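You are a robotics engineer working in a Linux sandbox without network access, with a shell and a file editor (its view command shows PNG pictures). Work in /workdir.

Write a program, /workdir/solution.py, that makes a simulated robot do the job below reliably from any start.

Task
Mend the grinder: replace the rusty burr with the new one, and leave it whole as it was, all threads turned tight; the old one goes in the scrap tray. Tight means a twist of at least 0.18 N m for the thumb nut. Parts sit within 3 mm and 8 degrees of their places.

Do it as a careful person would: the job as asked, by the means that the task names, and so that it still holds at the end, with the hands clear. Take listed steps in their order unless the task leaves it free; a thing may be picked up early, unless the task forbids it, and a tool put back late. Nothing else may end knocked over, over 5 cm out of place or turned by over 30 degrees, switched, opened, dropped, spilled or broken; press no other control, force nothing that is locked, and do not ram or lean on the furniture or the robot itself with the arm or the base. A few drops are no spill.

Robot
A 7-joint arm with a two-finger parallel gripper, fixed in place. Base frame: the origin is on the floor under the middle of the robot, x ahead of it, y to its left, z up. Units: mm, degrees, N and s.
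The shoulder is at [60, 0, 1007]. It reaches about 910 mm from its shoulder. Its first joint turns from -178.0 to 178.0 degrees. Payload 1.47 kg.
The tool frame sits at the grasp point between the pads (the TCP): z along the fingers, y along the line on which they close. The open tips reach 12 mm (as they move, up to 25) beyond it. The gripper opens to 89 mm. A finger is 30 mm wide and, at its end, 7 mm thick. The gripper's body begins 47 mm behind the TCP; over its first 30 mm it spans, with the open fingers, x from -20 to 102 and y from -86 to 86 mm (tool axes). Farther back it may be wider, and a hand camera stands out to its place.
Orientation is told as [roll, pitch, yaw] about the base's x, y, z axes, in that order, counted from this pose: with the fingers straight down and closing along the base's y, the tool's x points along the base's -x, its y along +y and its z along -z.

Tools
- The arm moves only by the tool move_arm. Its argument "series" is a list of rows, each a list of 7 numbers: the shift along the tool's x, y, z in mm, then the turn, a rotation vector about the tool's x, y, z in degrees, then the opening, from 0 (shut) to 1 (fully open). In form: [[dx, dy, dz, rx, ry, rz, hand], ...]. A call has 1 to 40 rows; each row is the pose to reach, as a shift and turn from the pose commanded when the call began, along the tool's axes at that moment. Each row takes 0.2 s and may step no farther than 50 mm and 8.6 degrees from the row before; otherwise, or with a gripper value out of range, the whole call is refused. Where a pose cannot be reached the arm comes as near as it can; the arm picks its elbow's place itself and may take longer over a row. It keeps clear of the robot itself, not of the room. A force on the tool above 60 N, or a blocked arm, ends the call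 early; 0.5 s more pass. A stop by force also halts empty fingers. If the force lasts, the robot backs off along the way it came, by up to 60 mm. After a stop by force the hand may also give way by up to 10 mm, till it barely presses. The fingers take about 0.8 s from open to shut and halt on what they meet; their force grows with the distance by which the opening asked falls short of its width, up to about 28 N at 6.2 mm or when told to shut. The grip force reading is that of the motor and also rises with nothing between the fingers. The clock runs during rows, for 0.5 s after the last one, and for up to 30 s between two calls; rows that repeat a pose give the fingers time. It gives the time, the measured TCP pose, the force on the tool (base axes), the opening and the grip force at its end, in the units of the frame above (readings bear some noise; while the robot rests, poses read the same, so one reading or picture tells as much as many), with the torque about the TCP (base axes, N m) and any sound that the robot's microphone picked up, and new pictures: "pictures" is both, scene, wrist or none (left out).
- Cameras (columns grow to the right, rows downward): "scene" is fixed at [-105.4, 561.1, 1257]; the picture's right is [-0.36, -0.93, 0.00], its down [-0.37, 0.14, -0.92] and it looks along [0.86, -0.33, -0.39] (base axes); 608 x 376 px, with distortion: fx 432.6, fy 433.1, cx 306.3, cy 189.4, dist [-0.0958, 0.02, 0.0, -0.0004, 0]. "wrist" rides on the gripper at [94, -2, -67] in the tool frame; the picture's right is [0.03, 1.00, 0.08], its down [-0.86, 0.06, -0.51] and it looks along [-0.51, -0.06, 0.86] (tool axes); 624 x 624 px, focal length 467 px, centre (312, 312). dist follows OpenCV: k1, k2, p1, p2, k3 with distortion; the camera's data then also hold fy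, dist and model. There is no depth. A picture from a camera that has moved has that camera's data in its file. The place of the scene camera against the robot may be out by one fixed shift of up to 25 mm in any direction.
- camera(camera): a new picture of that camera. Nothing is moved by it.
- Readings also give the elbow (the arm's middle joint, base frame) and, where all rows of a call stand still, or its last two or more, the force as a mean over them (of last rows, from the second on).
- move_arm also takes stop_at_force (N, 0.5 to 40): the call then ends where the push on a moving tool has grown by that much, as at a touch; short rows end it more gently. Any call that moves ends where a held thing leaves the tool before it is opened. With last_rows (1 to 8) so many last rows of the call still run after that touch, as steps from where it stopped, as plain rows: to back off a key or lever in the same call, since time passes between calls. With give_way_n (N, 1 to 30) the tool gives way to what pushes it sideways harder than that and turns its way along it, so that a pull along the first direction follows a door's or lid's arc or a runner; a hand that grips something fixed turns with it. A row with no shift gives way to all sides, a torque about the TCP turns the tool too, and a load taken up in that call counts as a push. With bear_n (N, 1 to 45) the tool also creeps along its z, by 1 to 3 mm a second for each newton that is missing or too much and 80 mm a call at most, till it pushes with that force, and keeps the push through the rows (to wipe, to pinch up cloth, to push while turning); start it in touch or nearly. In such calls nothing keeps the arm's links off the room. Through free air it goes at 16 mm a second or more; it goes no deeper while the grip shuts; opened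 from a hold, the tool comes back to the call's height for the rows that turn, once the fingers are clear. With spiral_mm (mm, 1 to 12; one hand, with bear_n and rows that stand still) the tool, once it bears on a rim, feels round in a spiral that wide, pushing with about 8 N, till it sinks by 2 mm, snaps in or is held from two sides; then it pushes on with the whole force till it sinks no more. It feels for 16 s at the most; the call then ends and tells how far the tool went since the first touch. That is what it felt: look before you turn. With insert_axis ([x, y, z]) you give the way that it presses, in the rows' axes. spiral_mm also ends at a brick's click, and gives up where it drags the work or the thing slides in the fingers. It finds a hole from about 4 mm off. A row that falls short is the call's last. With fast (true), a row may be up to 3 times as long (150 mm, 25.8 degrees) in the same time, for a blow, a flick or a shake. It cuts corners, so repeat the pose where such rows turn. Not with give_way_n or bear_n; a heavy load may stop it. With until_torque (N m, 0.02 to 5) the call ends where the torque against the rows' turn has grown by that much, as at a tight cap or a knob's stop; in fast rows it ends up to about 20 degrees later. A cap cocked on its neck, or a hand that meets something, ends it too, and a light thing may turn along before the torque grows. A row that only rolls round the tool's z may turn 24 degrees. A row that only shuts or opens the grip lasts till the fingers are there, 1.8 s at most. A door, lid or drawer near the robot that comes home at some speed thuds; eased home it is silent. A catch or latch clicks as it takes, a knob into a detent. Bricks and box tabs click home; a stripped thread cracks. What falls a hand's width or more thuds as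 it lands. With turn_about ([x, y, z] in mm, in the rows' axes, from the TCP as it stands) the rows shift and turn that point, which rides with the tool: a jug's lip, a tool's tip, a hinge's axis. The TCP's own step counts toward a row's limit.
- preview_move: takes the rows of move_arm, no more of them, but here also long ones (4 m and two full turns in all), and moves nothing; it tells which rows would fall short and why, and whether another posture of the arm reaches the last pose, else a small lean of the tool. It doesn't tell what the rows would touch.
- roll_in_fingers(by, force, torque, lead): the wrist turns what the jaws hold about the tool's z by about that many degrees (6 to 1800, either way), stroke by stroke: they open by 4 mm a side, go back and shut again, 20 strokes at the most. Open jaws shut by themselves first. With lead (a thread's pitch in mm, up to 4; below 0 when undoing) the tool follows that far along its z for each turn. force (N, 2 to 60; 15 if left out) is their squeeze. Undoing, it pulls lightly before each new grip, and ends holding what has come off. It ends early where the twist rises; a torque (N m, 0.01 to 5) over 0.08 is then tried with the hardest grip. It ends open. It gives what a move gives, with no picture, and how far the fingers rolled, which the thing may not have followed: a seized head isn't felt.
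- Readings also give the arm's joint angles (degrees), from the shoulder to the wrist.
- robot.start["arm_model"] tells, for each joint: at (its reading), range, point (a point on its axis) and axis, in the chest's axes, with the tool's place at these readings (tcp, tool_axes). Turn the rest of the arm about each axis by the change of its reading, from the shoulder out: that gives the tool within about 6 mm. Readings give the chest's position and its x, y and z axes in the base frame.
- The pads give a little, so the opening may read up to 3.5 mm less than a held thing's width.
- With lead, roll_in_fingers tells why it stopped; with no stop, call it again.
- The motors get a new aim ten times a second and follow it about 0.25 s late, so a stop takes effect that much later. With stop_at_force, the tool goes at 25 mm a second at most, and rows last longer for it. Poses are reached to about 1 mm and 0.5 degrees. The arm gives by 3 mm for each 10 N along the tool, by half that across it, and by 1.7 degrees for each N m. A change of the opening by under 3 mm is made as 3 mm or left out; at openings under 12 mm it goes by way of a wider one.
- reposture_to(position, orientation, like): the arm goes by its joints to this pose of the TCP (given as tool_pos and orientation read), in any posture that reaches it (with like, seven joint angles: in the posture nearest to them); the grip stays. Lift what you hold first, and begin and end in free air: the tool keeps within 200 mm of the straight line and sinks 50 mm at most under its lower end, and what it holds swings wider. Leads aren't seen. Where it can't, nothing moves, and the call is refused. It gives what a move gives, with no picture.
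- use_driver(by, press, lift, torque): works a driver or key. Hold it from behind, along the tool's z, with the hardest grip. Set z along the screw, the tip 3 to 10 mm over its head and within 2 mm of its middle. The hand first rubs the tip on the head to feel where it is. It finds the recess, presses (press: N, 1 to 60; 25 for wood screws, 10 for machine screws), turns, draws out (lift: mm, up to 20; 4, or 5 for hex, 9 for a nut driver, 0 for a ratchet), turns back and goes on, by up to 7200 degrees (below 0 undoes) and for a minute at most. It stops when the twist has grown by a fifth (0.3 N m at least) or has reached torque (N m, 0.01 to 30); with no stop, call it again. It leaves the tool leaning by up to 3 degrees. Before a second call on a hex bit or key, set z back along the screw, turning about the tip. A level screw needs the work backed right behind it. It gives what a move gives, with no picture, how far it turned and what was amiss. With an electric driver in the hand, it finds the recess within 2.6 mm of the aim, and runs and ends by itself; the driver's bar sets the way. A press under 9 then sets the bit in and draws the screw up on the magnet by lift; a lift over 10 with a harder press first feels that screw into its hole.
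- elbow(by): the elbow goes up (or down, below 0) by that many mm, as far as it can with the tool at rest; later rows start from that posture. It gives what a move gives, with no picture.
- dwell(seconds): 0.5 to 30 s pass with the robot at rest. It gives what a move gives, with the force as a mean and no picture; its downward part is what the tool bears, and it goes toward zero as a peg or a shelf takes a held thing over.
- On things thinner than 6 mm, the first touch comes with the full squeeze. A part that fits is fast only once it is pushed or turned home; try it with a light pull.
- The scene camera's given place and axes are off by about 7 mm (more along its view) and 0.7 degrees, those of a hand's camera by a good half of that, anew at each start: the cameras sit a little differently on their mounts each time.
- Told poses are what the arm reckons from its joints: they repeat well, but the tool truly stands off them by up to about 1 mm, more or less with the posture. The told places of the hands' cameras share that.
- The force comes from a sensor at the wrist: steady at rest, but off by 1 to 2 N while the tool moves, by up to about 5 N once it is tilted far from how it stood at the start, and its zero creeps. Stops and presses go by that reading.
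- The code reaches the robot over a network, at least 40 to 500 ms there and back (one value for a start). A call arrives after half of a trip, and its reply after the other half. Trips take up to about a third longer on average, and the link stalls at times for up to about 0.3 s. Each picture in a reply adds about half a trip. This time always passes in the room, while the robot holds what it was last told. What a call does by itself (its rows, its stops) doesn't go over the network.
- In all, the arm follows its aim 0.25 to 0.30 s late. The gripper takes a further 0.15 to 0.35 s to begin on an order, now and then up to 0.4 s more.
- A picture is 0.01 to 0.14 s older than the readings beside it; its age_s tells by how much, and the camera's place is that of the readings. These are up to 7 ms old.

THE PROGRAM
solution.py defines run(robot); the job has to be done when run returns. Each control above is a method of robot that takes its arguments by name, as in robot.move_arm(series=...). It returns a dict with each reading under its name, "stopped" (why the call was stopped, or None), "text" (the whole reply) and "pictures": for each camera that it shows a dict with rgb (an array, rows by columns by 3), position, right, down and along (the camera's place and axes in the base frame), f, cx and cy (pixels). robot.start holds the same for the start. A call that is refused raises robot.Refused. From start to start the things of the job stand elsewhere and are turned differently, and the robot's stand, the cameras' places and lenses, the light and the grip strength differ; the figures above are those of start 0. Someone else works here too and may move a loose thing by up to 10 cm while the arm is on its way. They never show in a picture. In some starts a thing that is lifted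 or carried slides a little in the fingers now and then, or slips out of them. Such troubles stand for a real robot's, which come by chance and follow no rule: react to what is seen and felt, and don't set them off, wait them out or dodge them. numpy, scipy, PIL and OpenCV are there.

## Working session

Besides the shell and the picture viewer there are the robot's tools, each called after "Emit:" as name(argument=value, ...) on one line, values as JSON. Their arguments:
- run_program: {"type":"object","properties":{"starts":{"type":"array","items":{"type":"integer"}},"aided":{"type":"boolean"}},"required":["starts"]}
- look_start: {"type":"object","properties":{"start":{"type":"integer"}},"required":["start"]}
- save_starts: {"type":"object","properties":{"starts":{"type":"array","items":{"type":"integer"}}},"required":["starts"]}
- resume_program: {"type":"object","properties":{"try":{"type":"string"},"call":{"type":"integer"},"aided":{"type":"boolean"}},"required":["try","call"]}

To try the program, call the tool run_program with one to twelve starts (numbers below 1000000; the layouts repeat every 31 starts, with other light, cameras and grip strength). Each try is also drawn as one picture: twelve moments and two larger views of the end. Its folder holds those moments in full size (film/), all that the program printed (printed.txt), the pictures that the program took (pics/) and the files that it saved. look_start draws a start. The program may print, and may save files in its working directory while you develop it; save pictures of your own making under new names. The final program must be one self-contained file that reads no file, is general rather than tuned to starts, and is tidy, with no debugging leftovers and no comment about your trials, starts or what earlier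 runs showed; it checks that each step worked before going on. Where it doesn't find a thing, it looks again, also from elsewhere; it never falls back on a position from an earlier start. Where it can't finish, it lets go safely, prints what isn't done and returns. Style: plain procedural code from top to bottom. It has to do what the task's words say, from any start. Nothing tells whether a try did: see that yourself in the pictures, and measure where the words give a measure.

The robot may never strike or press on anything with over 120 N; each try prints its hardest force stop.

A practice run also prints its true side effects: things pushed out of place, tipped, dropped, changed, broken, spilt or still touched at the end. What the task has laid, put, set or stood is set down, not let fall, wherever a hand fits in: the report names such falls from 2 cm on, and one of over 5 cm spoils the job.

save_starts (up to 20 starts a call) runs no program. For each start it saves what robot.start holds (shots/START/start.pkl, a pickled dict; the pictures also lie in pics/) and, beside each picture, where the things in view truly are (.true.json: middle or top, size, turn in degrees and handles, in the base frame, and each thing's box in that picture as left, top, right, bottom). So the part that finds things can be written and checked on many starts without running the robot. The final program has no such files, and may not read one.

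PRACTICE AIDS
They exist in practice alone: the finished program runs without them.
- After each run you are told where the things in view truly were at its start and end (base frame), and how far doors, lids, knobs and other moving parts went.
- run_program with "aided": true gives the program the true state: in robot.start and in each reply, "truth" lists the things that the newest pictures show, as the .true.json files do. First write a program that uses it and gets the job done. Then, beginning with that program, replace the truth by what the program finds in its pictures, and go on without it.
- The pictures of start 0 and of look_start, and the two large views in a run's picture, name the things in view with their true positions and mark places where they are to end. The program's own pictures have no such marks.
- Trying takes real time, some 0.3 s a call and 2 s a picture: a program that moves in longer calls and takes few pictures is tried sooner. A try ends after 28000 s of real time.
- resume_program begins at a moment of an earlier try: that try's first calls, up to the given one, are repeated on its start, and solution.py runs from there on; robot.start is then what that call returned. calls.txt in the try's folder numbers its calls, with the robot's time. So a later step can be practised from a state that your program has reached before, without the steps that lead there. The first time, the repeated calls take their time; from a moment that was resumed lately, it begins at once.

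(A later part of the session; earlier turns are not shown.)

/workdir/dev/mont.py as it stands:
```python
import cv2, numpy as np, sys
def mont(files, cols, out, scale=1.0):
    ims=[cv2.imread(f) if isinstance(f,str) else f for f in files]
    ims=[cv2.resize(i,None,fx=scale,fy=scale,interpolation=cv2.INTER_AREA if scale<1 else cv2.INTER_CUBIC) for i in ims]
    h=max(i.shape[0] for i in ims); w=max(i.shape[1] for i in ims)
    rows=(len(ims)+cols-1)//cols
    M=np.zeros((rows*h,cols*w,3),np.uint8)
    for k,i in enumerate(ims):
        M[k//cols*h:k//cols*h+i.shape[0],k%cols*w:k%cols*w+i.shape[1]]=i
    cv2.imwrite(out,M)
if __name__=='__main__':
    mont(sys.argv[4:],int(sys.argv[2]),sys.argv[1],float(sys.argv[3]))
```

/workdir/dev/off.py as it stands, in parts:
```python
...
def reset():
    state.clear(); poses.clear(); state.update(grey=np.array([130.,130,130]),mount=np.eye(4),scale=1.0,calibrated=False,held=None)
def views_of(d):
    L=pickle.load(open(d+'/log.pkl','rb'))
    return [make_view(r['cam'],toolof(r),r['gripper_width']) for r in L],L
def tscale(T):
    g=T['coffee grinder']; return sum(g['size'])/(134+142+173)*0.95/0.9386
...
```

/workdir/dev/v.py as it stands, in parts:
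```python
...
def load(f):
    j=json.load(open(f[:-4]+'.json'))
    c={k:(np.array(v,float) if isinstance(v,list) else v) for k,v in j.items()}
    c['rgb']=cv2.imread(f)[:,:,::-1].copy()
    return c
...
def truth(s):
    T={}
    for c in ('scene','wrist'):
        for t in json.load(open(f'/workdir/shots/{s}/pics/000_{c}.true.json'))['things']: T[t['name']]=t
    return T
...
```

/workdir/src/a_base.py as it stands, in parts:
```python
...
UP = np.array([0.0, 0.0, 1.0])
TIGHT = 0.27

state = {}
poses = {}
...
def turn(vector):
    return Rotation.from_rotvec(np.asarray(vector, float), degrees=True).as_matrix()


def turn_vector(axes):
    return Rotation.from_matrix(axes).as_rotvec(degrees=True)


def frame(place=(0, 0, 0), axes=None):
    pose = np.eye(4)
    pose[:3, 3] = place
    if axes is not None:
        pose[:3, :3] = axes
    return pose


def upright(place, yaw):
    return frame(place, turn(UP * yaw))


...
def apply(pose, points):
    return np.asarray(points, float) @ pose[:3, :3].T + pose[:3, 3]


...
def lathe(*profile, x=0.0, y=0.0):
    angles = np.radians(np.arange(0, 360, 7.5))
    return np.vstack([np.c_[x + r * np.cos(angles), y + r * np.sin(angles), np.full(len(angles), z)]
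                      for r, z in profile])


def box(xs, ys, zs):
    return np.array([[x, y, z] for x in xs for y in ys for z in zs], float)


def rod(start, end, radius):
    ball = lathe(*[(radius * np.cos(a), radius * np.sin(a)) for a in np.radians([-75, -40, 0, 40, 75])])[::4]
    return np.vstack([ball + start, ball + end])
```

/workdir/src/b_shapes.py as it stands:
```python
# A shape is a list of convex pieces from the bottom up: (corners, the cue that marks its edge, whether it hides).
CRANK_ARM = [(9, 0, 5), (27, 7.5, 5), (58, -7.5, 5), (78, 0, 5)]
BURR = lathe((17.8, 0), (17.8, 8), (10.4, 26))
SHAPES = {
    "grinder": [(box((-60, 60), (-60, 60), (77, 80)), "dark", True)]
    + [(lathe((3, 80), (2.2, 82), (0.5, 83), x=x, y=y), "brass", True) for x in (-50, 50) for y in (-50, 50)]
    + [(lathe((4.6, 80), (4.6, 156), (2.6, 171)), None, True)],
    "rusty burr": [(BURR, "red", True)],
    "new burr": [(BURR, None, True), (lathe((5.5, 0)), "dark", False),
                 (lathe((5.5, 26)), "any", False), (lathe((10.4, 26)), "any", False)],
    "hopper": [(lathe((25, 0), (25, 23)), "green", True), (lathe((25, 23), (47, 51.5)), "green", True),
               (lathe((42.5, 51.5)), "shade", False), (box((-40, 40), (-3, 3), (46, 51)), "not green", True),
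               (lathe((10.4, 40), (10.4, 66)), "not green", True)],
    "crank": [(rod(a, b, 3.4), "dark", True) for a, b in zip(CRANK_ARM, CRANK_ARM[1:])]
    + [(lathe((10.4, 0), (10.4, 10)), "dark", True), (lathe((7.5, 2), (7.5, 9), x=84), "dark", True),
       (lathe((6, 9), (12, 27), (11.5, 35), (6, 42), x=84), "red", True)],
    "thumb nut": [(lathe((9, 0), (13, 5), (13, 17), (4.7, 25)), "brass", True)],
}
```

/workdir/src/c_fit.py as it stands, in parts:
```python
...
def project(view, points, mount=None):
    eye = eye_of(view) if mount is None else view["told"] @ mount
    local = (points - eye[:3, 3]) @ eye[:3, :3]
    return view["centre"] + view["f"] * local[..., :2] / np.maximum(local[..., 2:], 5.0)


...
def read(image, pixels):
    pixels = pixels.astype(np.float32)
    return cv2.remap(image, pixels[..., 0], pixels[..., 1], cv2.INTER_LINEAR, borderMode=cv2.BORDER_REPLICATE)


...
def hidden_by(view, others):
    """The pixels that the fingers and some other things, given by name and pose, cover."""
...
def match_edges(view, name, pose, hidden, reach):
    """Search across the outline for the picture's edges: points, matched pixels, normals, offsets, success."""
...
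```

View /tmp/m.png

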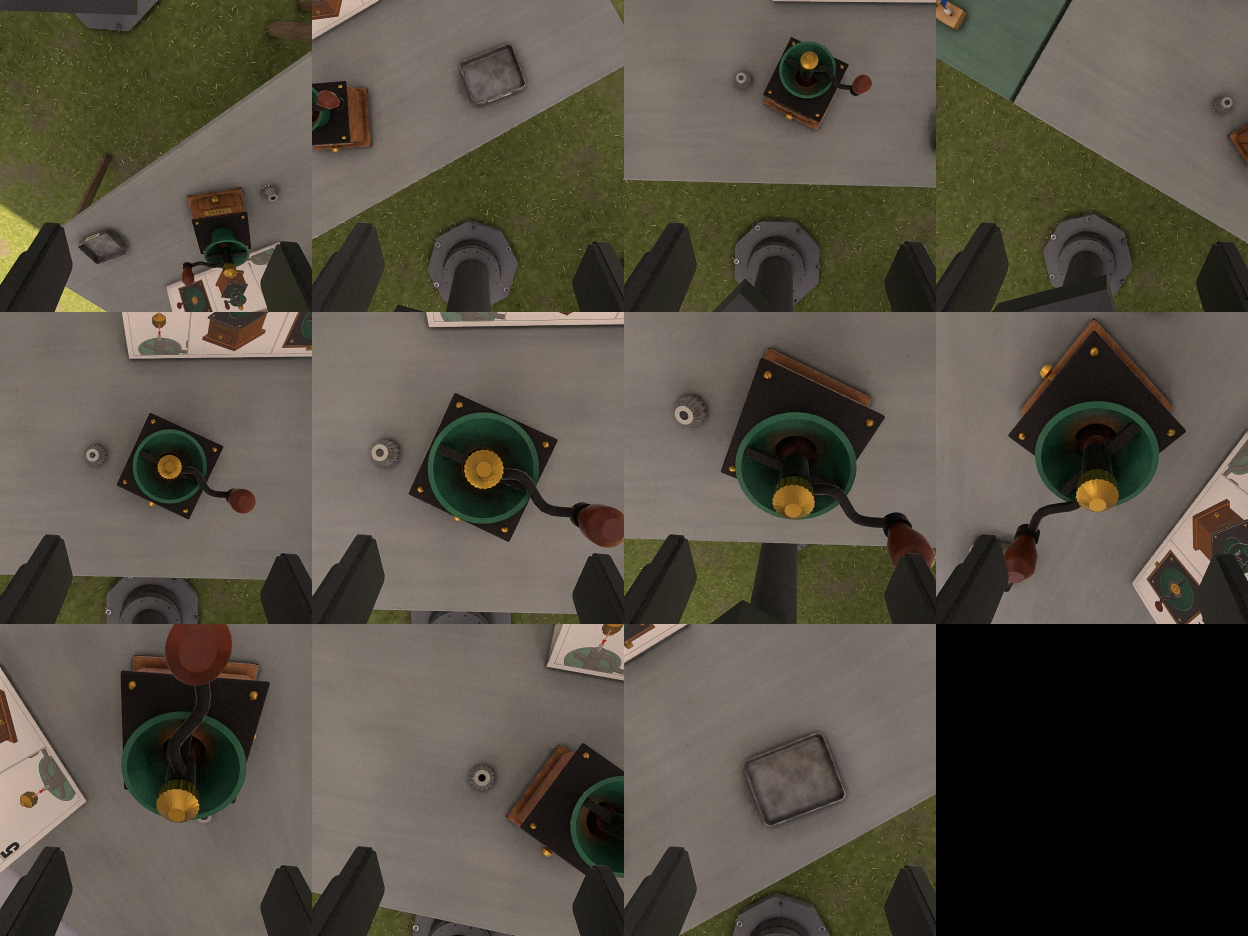

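```bash
cd /workdir && cat > dev/dims.py <<'E'
exec(open('/workdir/dev/off.py').read())
from scipy.optimize import least_squares
ST=[0,1,2,3,4,5,6,9,13,15,22,27]
lift=lambda sh,z:[(c+[0,0,z],cue,h) for c,cue,h in sh]
G=SHAPES['grinder']; H=lift(SHAPES['hopper'],80)
SHAPES['whole']=G[:5]+[(H[0][0],None,True),H[1],H[2],(H[3][0],None,True),(H[4][0],None,True)]
def only(idx): return [(c,cue if i in idx else None,h) for i,(c,cue,h) in enumerate(SHAPES['whole'])]
parts={'plate':[0],'screw':[1,2,3,4],'rim':[6],'inner':[7]}
for k,i in parts.items(): SHAPES[k]=only(i)
D=[]
for s in ST:
    reset(); V,L=views_of(f'runs/013_start{s}'); T=pickle.load(open(f'runs/013_start{s}/truth.pkl','rb'))
    sc=tscale(T); z=T['coffee grinder']['foot_top_z'][0]; c=T['thumb nut']['centre']; yaw=T['coffee grinder']['yaw']
    g=upright([c[0],c[1],z],yaw); state['scale']=sc
    oth={'crank':g@frame(UP*146*sc),'thumb nut':g@frame(UP*156*sc)}
    V=V[4:9]
    p,q=fit('whole',g,V,(10,10,10,0,0,5),oth,(25,12),.03,(5,5,5,.6,.6,.6)); state['calibrated']=True
    p,q=fit('whole',p,V,(10,10,10,0,0,5),oth,(6,3,3),.03,(5,5,5,.6,.6,.6))
    M=[]
    for vi,v in enumerate(V):
        m=hidden_by(v,oth)
        for k,n in enumerate(parts):
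            pts,tg,no,_,good=match_edges(v,n,p,m,3)
            M.append((vi,k,pts[good],tg[good],no[good]))
    D.append((s,sc,z,p,state['mount'].copy(),V,M,c))
    print(s,round(sc,3),round(state['scale'],3),p[:3,3]-[c[0],c[1],z],q)
def res(x):
    out=[]
    gl=x[:8].reshape(4,2); pb=x[8:12]
    for j,(s,sc,z,p,mount,V,M,c) in enumerate(D):
        y=x[12+j*10:22+j*10]
        P=frame([p[0,3]+y[0],p[1,3]+y[1],z+y[2]],turn(UP*y[3])@p[:3,:3]); Mo=frame(y[4:7],turn(y[7:10]))
        for vi,k,pts,tg,no in M:
            q=pts*[1+gl[k,0]/100,1+gl[k,0]/100,1]+[0,0,gl[k,1]]
            out.append(((project(V[vi],apply(P,q*sc),Mo)-tg)*no).sum(1)+pb[k]*USEB)
        out.append(y[2:3]*3); out.append(y[4:7]/5); out.append(y[7:10]/.6)
    return np.concatenate(out)
for USEB in (0,1):
    x0=np.concatenate([np.zeros(12)]+[np.r_[0,0,0,0,d[4][:3,3],turn_vector(d[4][:3,:3])] for d in D])
    r=least_squares(res,x0,loss='soft_l1',f_scale=0.7,max_nfev=25)
    print('rms',np.sqrt(np.mean(r.fun**2)),np.median(abs(r.fun)),r.cost); print(r.x[:8].reshape(4,2),r.x[8:12]); print(r.x[12:].reshape(-1,10))
E
time python3 dev/dims.py
```

```text
0 1.012 1.027 [ 0.57 -0.43 -2.25] 0.8842474489795918
1 1.041 1.05 [ 0.67  0.07 -1.71] 0.7770795930580491
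2 0.945 0.959 [-0.34  1.77 -2.64] 0.8920154766092157
3 0.947 0.964 [ 0.21  0.18 -3.29] 0.8921842288904397
4 0.983 0.994 [ 1.22 -0.72 -2.44] 0.8837525492861998
5 0.938 0.951 [-0.47  0.73 -1.8 ] 0.9117276166456494
6 1.046 1.057 [-0.46  0.81 -2.94] 0.8688963210702341
9 0.965 0.975 [ 0.04 -0.02 -2.78] 0.7994522215459525
13 0.996 1.007 [ 0.19 -0.15 -1.39] 0.8878080415045395
15 0.929 0.939 [-0.21  0.93 -1.63] 0.8319530710835059
22 1.048 1.058 [-0.02  0.25 -2.21] 0.8475889781859931
27 0.931 0.953 [-0.65  0.1  -3.83] 0.8944040467910211
rms 0.708763782831111 0.30079815185960906 5490.992641738728
[[ 2.11 -2.06]
 [ 1.97 -1.77]
 [ 2.22 -0.49]
 [ 0.97  0.39]] [  5.68  -4.72 -14.43  21.49]
[[ -0.05  -0.06   0.57  -0.02  -1.    -3.59   7.97  -0.59   0.6   -0.47]
 [ -0.01  -0.01   0.19   0.04  -2.98  -0.42  -0.79  -0.02  -0.43  -0.01]
 [ -0.01  -0.02  -0.     0.01  -0.82   2.83  -3.68  -0.34  -0.12   0.56]
 [ -0.    -0.01  -0.26   0.03  -1.17   1.69 -10.96  -0.08   0.31  -0.09]
 [ -0.03   0.01  -0.2   -0.05  -0.82  -1.73   5.61  -0.11   0.36  -0.47]
 [  0.     0.     0.52  -0.06  -1.9   -2.34  -6.01  -0.08  -0.55   0.41]
 [ -0.01   0.01  -0.69   0.01  -2.34  -2.89  -3.66   0.02  -0.47   0.09]
 [  0.08   0.07  -1.07  -0.05   0.64  -1.23  -2.14  -0.33  -0.14  -0.04]
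 [ -0.07  -0.09   0.93  -0.02   0.32  -1.73  -3.17   0.65  -0.03  -0.03]
 [ -0.02  -0.03   0.58  -0.04   3.91  -3.65  -9.02   0.08  -0.29  -0.22]
 [  0.01  -0.01  -0.11   0.04  -1.84   2.59  -5.32   0.08   0.02   0.06]
 [  0.03   0.01  -0.18   0.    -3.29   0.59  -5.29  -0.21   0.45  -0.13]]
rms 0.5111112520314686 0.2607316179684966 3490.060520743577
[[ 3.6  -2.14]
 [ 2.07 -1.36]
 [ 2.09 -0.64]
 [ 2.63  0.59]] [-1.06  1.99  0.88 -1.07]
[[ -0.09  -0.11   0.67  -0.06  -1.11  -3.41   6.64  -0.56   0.6   -0.44]
 [ -0.01  -0.02   0.19   0.06  -3.13  -0.22  -2.17   0.02  -0.42  -0.02]
 [ -0.02  -0.02   0.02  -0.02  -0.82   2.93  -4.86  -0.31  -0.12   0.58]
 [ -0.02  -0.02  -0.25   0.05  -1.11   1.81 -12.21  -0.06   0.31  -0.11]
 [ -0.02   0.    -0.19  -0.1   -0.82  -1.51   4.43  -0.07   0.34  -0.42]
 [ -0.01  -0.02   0.52  -0.05  -1.81  -2.36  -7.3   -0.07  -0.56   0.39]
 [ -0.02   0.01  -0.68  -0.    -2.18  -2.65  -4.91   0.05  -0.49   0.09]
 [  0.09   0.07  -1.12  -0.06   0.71  -1.1   -3.41  -0.31  -0.15  -0.05]
 [ -0.1   -0.14   1.04  -0.05   0.29  -1.6   -4.53   0.68  -0.04  -0.01]
 [ -0.03  -0.02   0.57  -0.07   3.93  -3.69 -10.24   0.08  -0.3   -0.2 ]
 [  0.    -0.01  -0.14   0.04  -1.77   2.69  -6.69   0.11   0.01   0.06]
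 [  0.02   0.01  -0.21  -0.02  -3.24   0.62  -6.55  -0.2    0.43  -0.11]]
real	0m22.142s
user	0m25.045s
sys	0m1.566s
```

```bash
cd /workdir && python3 - <<'E'
exec(open('/workdir/dev/off.py').read())
ims=[]
for s in [1,2,3,4,5,6,9,13,15,22,27,0]:
    L=pickle.load(open(f'runs/013_start{s}/log.pkl','rb'))
    ims+=[L[i]['cam']['rgb'][:,:,::-1] for i in (3,2,1)]
mont(ims,6,'/tmp/m.png',0.42)
E
```

```text
(no output)
```

View /tmp/m.png

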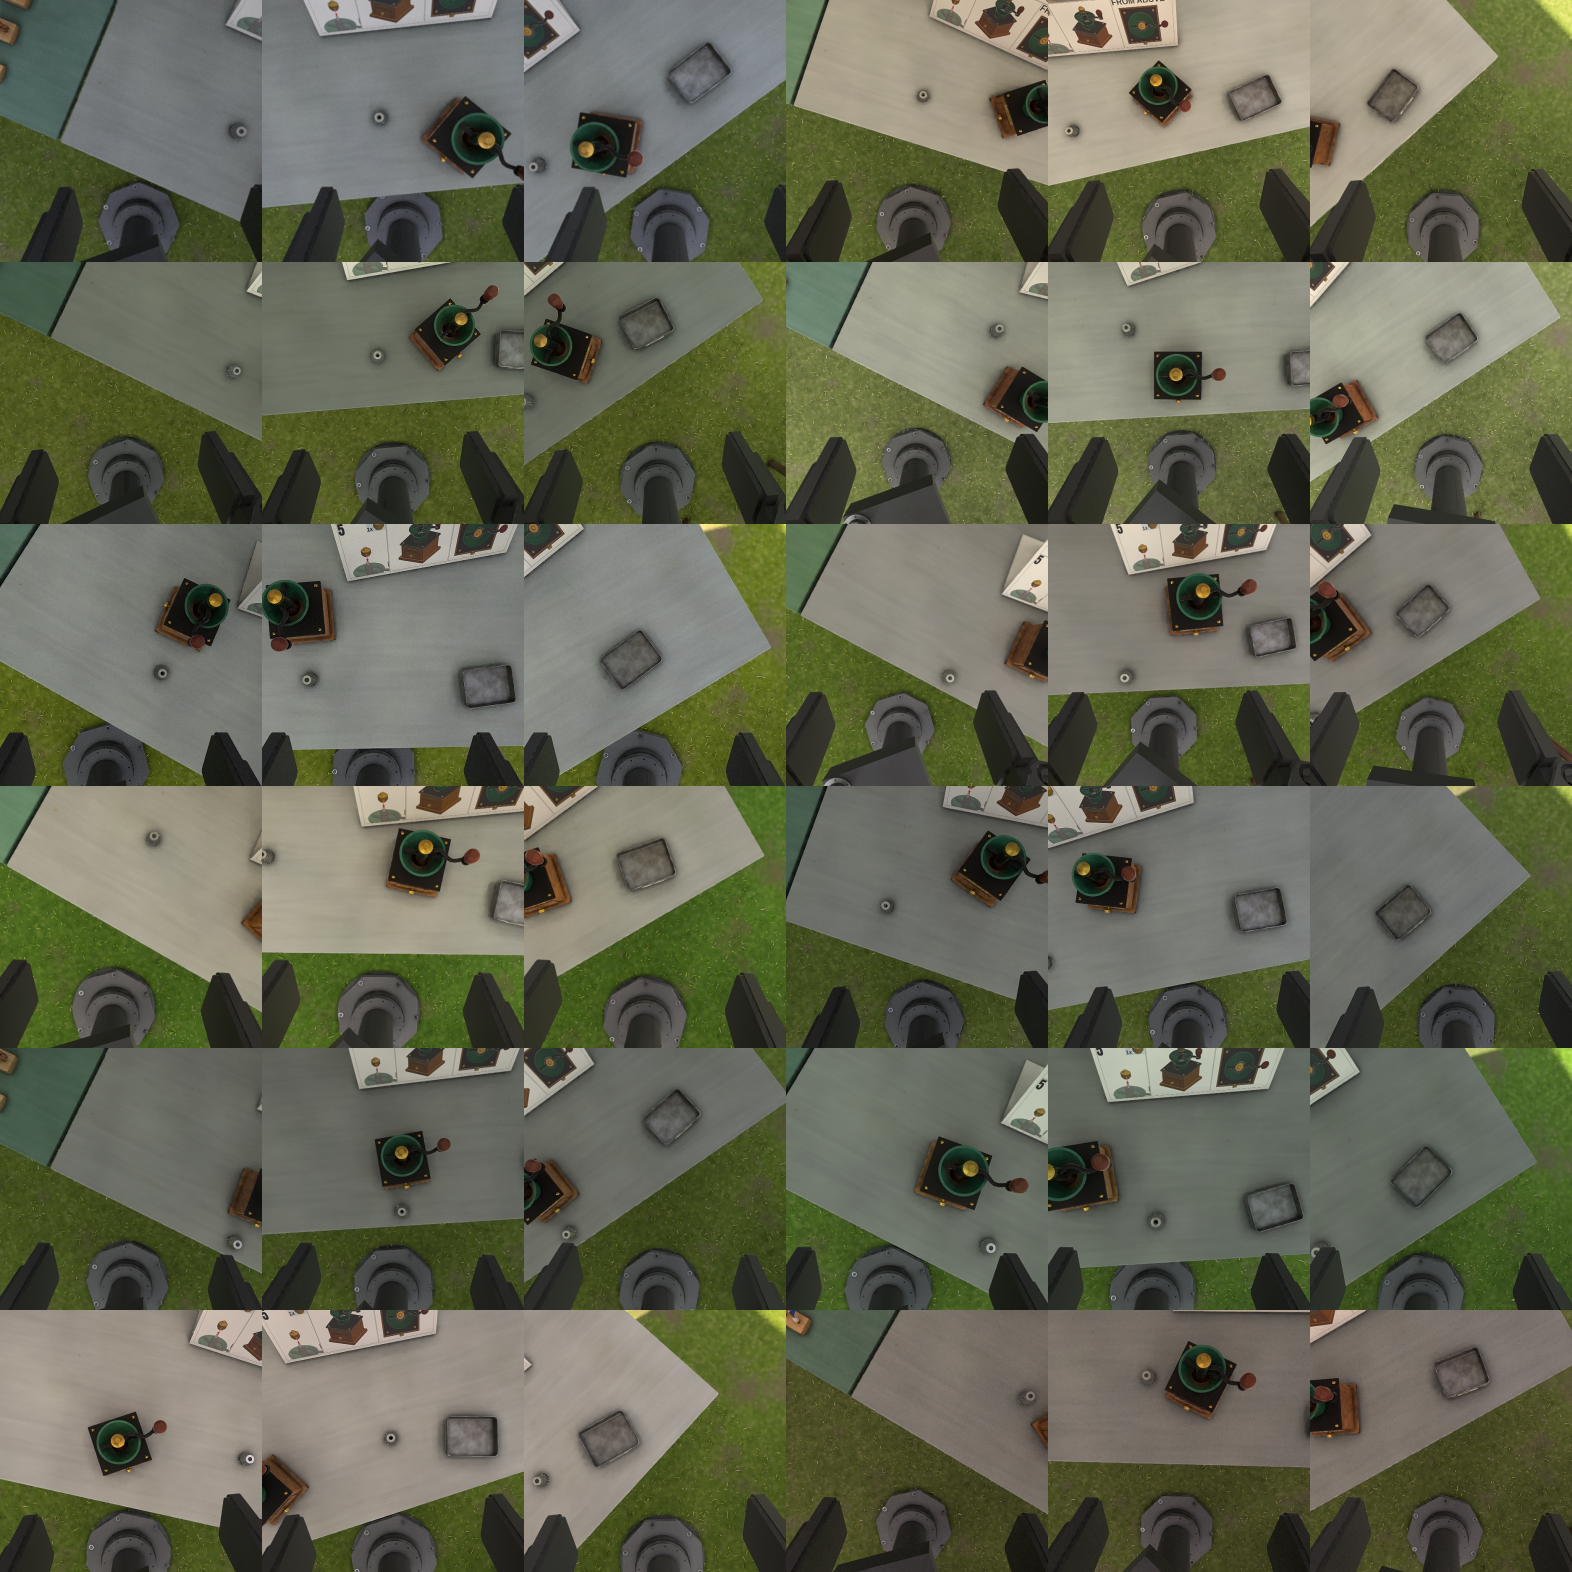

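```bash
cd /workdir && python3 - <<'E'
import re
p='src/b_shapes.py'; s=open(p).read()
s='''# A shape is a list of convex pieces from the bottom up: (corners, the cue that marks its edge, whether it hides).
CRANK_ARM = [(9, 0, 5), (27, 7.5, 5), (58, -7.5, 5), (78, 0, 5)]
BURR = lathe((17.8, 0), (17.8, 8), (10.4, 26))
SHAPES = {
    "grinder": [(box((-67, 67), (-67, 67), (0, 10)), None, True),
                (box((-61.3, 61.3), (-61.3, 61.3), (75, 78)), "dark", True)]
    + [(lathe((3, 78), (2.2, 80), (0.5, 81), x=x, y=y), "brass", True) for x in (-51, 51) for y in (-51, 51)]
    + [(lathe((4.6, 80), (4.6, 156), (2.6, SHAFT_TOP)), None, True)],
    "rusty burr": [(BURR, "red", True)],
    "new burr": [(BURR, "any", True), (lathe((5.5, 26)), "shade", False), (lathe((10.4, 26)), "light", False)],
    "hopper": [(lathe((25, 0), (25, 23)), "green", True), (lathe((25, 23), (48, 51)), "green", True),
               (lathe((42.9, 51.9)), "shade", False), (box((-40, 40), (-3, 3), (46, 51)), "not green", True),
               (lathe((10.4, 40), (10.4, 66)), "not green", True)],
    "crank": [(rod(a, b, 3.4), "dark", True) for a, b in zip(CRANK_ARM, CRANK_ARM[1:])]
    + [(lathe((10.4, 0), (10.4, 10)), "dark", True), (lathe((8, 2), (8, 9), x=84), "dark", True),
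       (lathe((7, 9), (12.7, 27), (12.2, 35), (6, 42), x=84), "red", True)],
    "thumb nut": [(lathe((9, 0), (13, 5), (13, 17), (4.7, 25)), "brass", True)],
    "tray": [(box((-59, 59), (-46, 46), (23, 24)), "any", True)],
}


'''
open(p,'w').write(s)
p='src/a_base.py'; s=open(p).read()
s=s.replace("TIGHT = 0.27\n","TIGHT = 0.27\nSHAFT_TOP = 171.0\n"); open(p,'w').write(s)
E
python3 - <<'E'
exec(open('/workdir/dev/off.py').read())
ims=[]
for s in [1,2,3,4,9,15,27,0]:
    reset(); V,L=views_of(f'/workdir/runs/013_start{s}')
    v=V[2]; c=v['colour']; light=c.mean(2)
    sm=cv2.GaussianBlur(c,(0,0),2); tint=np.ptp(sm,axis=2)/sm.mean(2)
    rough=cv2.GaussianBlur(np.abs(light-cv2.GaussianBlur(light,(0,0),3)),(0,0),2)/sm.mean(2)
    print(s,state['grey'],np.percentile(light,[50,90,97,99.5]),np.percentile(rough[200:350],[20,50]),np.percentile(tint[200:350],[20,50]))
    ims.append((np.dstack([np.clip(tint/0.2,0,1),np.clip(rough/0.05,0,1),np.clip((light-1)/0.4,0,1)])*255).astype(np.uint8))
mont(ims,4,'/tmp/m.png',0.6)
E
```

```text
1 [118.57 124.06 128.41] [0.95 1.07 1.39 1.47] [0.01 0.01] [0.01 0.01]
2 [176.24 166.95 147.46] [0.69 1.04 1.19 1.24] [0. 0.] [0.01 0.02]
3 [100.16 105.65  93.35] [0.77 1.03 1.06 1.75] [0. 0.] [0.01 0.01]
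4 [153.63 153.39 139.1 ] [0.88 1.06 1.11 1.38] [0.   0.01] [0.   0.01]
9 [152.94 149.42 132.27] [0.81 1.05 1.15 1.23] [0. 0.] [0.01 0.01]
15 [103.84 106.5   99.4 ] [0.93 1.06 1.67 1.75] [0. 0.] [0.01 0.01]
27 [156.64 147.95 138.37] [0.97 1.05 1.28 1.31] [0. 0.] [0.01 0.01]
0 [119.06 110.52 103.72] [0.83 1.05 1.09 1.14] [0.01 0.01] [0.   0.01]
```

View /tmp/m.png

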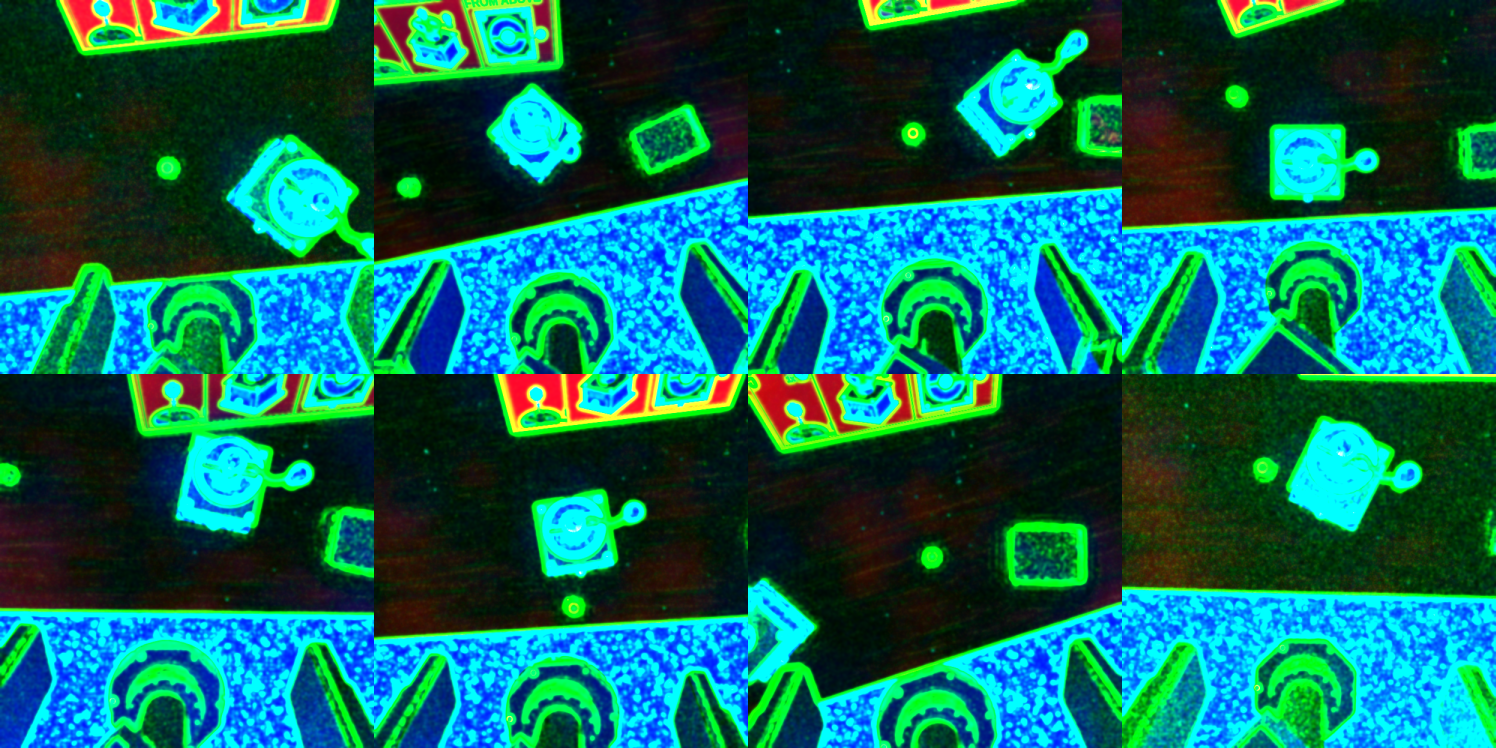

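```bash
cd /workdir && ls runs/007_start11/pics runs/008_start11/pics runs/010_start11/pics runs/011_start4/pics | grep -v json | tr '\n' ' '; python3 dev/mont.py /tmp/m.png 6 0.4 $(ls runs/007_start11/pics/*wrist.png runs/008_start11/pics/*wrist.png runs/010_start11/pics/*wrist.png runs/011_start4/pics/*wrist.png | grep -v 000_ | head -30)
```

```text
runs/007_start11/pics: 066_wrist.png 067_scene.png 067_wrist.png 068_wrist.png 072_wrist.png 074_wrist.png 077_scene.png 078_wrist.png 079_wrist.png 080_scene.png 082_wrist.png  runs/008_start11/pics: 086_wrist.png 090_wrist.png 092_wrist.png 093_wrist.png 099_wrist.png 101_wrist.png 102_wrist.png 104_wrist.png 107_wrist.png 110_wrist.png 111_wrist.png 116_wrist.png 118_wrist.png 120_wrist.png 122_wrist.png 124_wrist.png 126_wrist.png  runs/010_start11/pics: 000_scene.png 000_wrist.png 011_wrist.png 017_wrist.png 027_wrist.png 034_wrist.png 044_wrist.png 051_wrist.png 060_wrist.png 067_wrist.png 077_wrist.png 083_wrist.png 093_wrist.png 099_wrist.png 108_wrist.png 114_wrist.png 124_wrist.png 130_wrist.png  runs/011_start4/pics: 000_scene.png 000_wrist.png 
```

View /tmp/m.png

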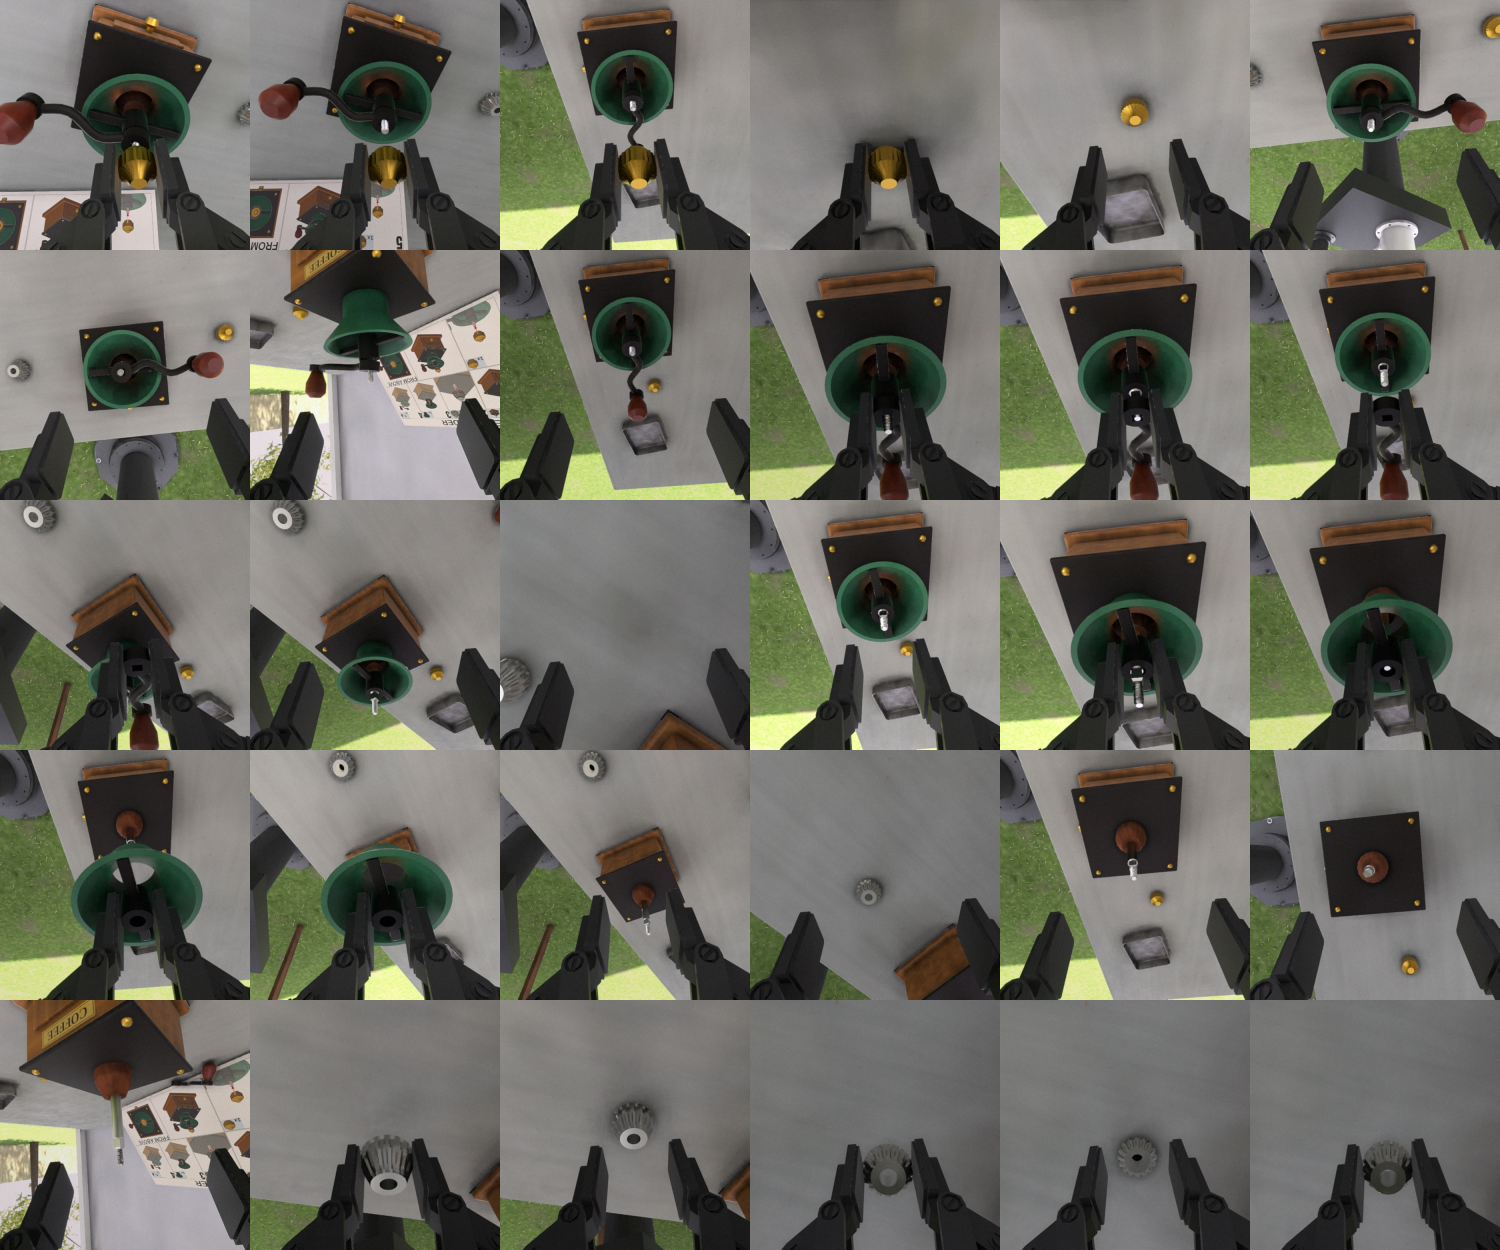

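```bash
cd /workdir && python3 - <<'E'
exec(open('/workdir/dev/off.py').read())
ims=[]
fs=sorted(glob.glob('runs/010_start11/pics/*wrist.png'))[1:9]+sorted(glob.glob('runs/010_start2/pics/*wrist.png'))[1:9]
for f in fs:
    im=cv2.imread(f)[290:520,230:460]; ims.append(cv2.resize((255*(im/255.)**0.8).astype(np.uint8),(260,260),interpolation=cv2.INTER_CUBIC))
for s in [1,2,3,6,9,13,27,15]:
    L=pickle.load(open(f'runs/013_start{s}/log.pkl','rb'))
    im=L[-2]['cam']['rgb'][212:412,212:412,::-1]; ims.append(cv2.resize(im,(260,260),interpolation=cv2.INTER_CUBIC))
mont(ims,6,'/tmp/m.png',1)
E
```

```text
(no output)
```

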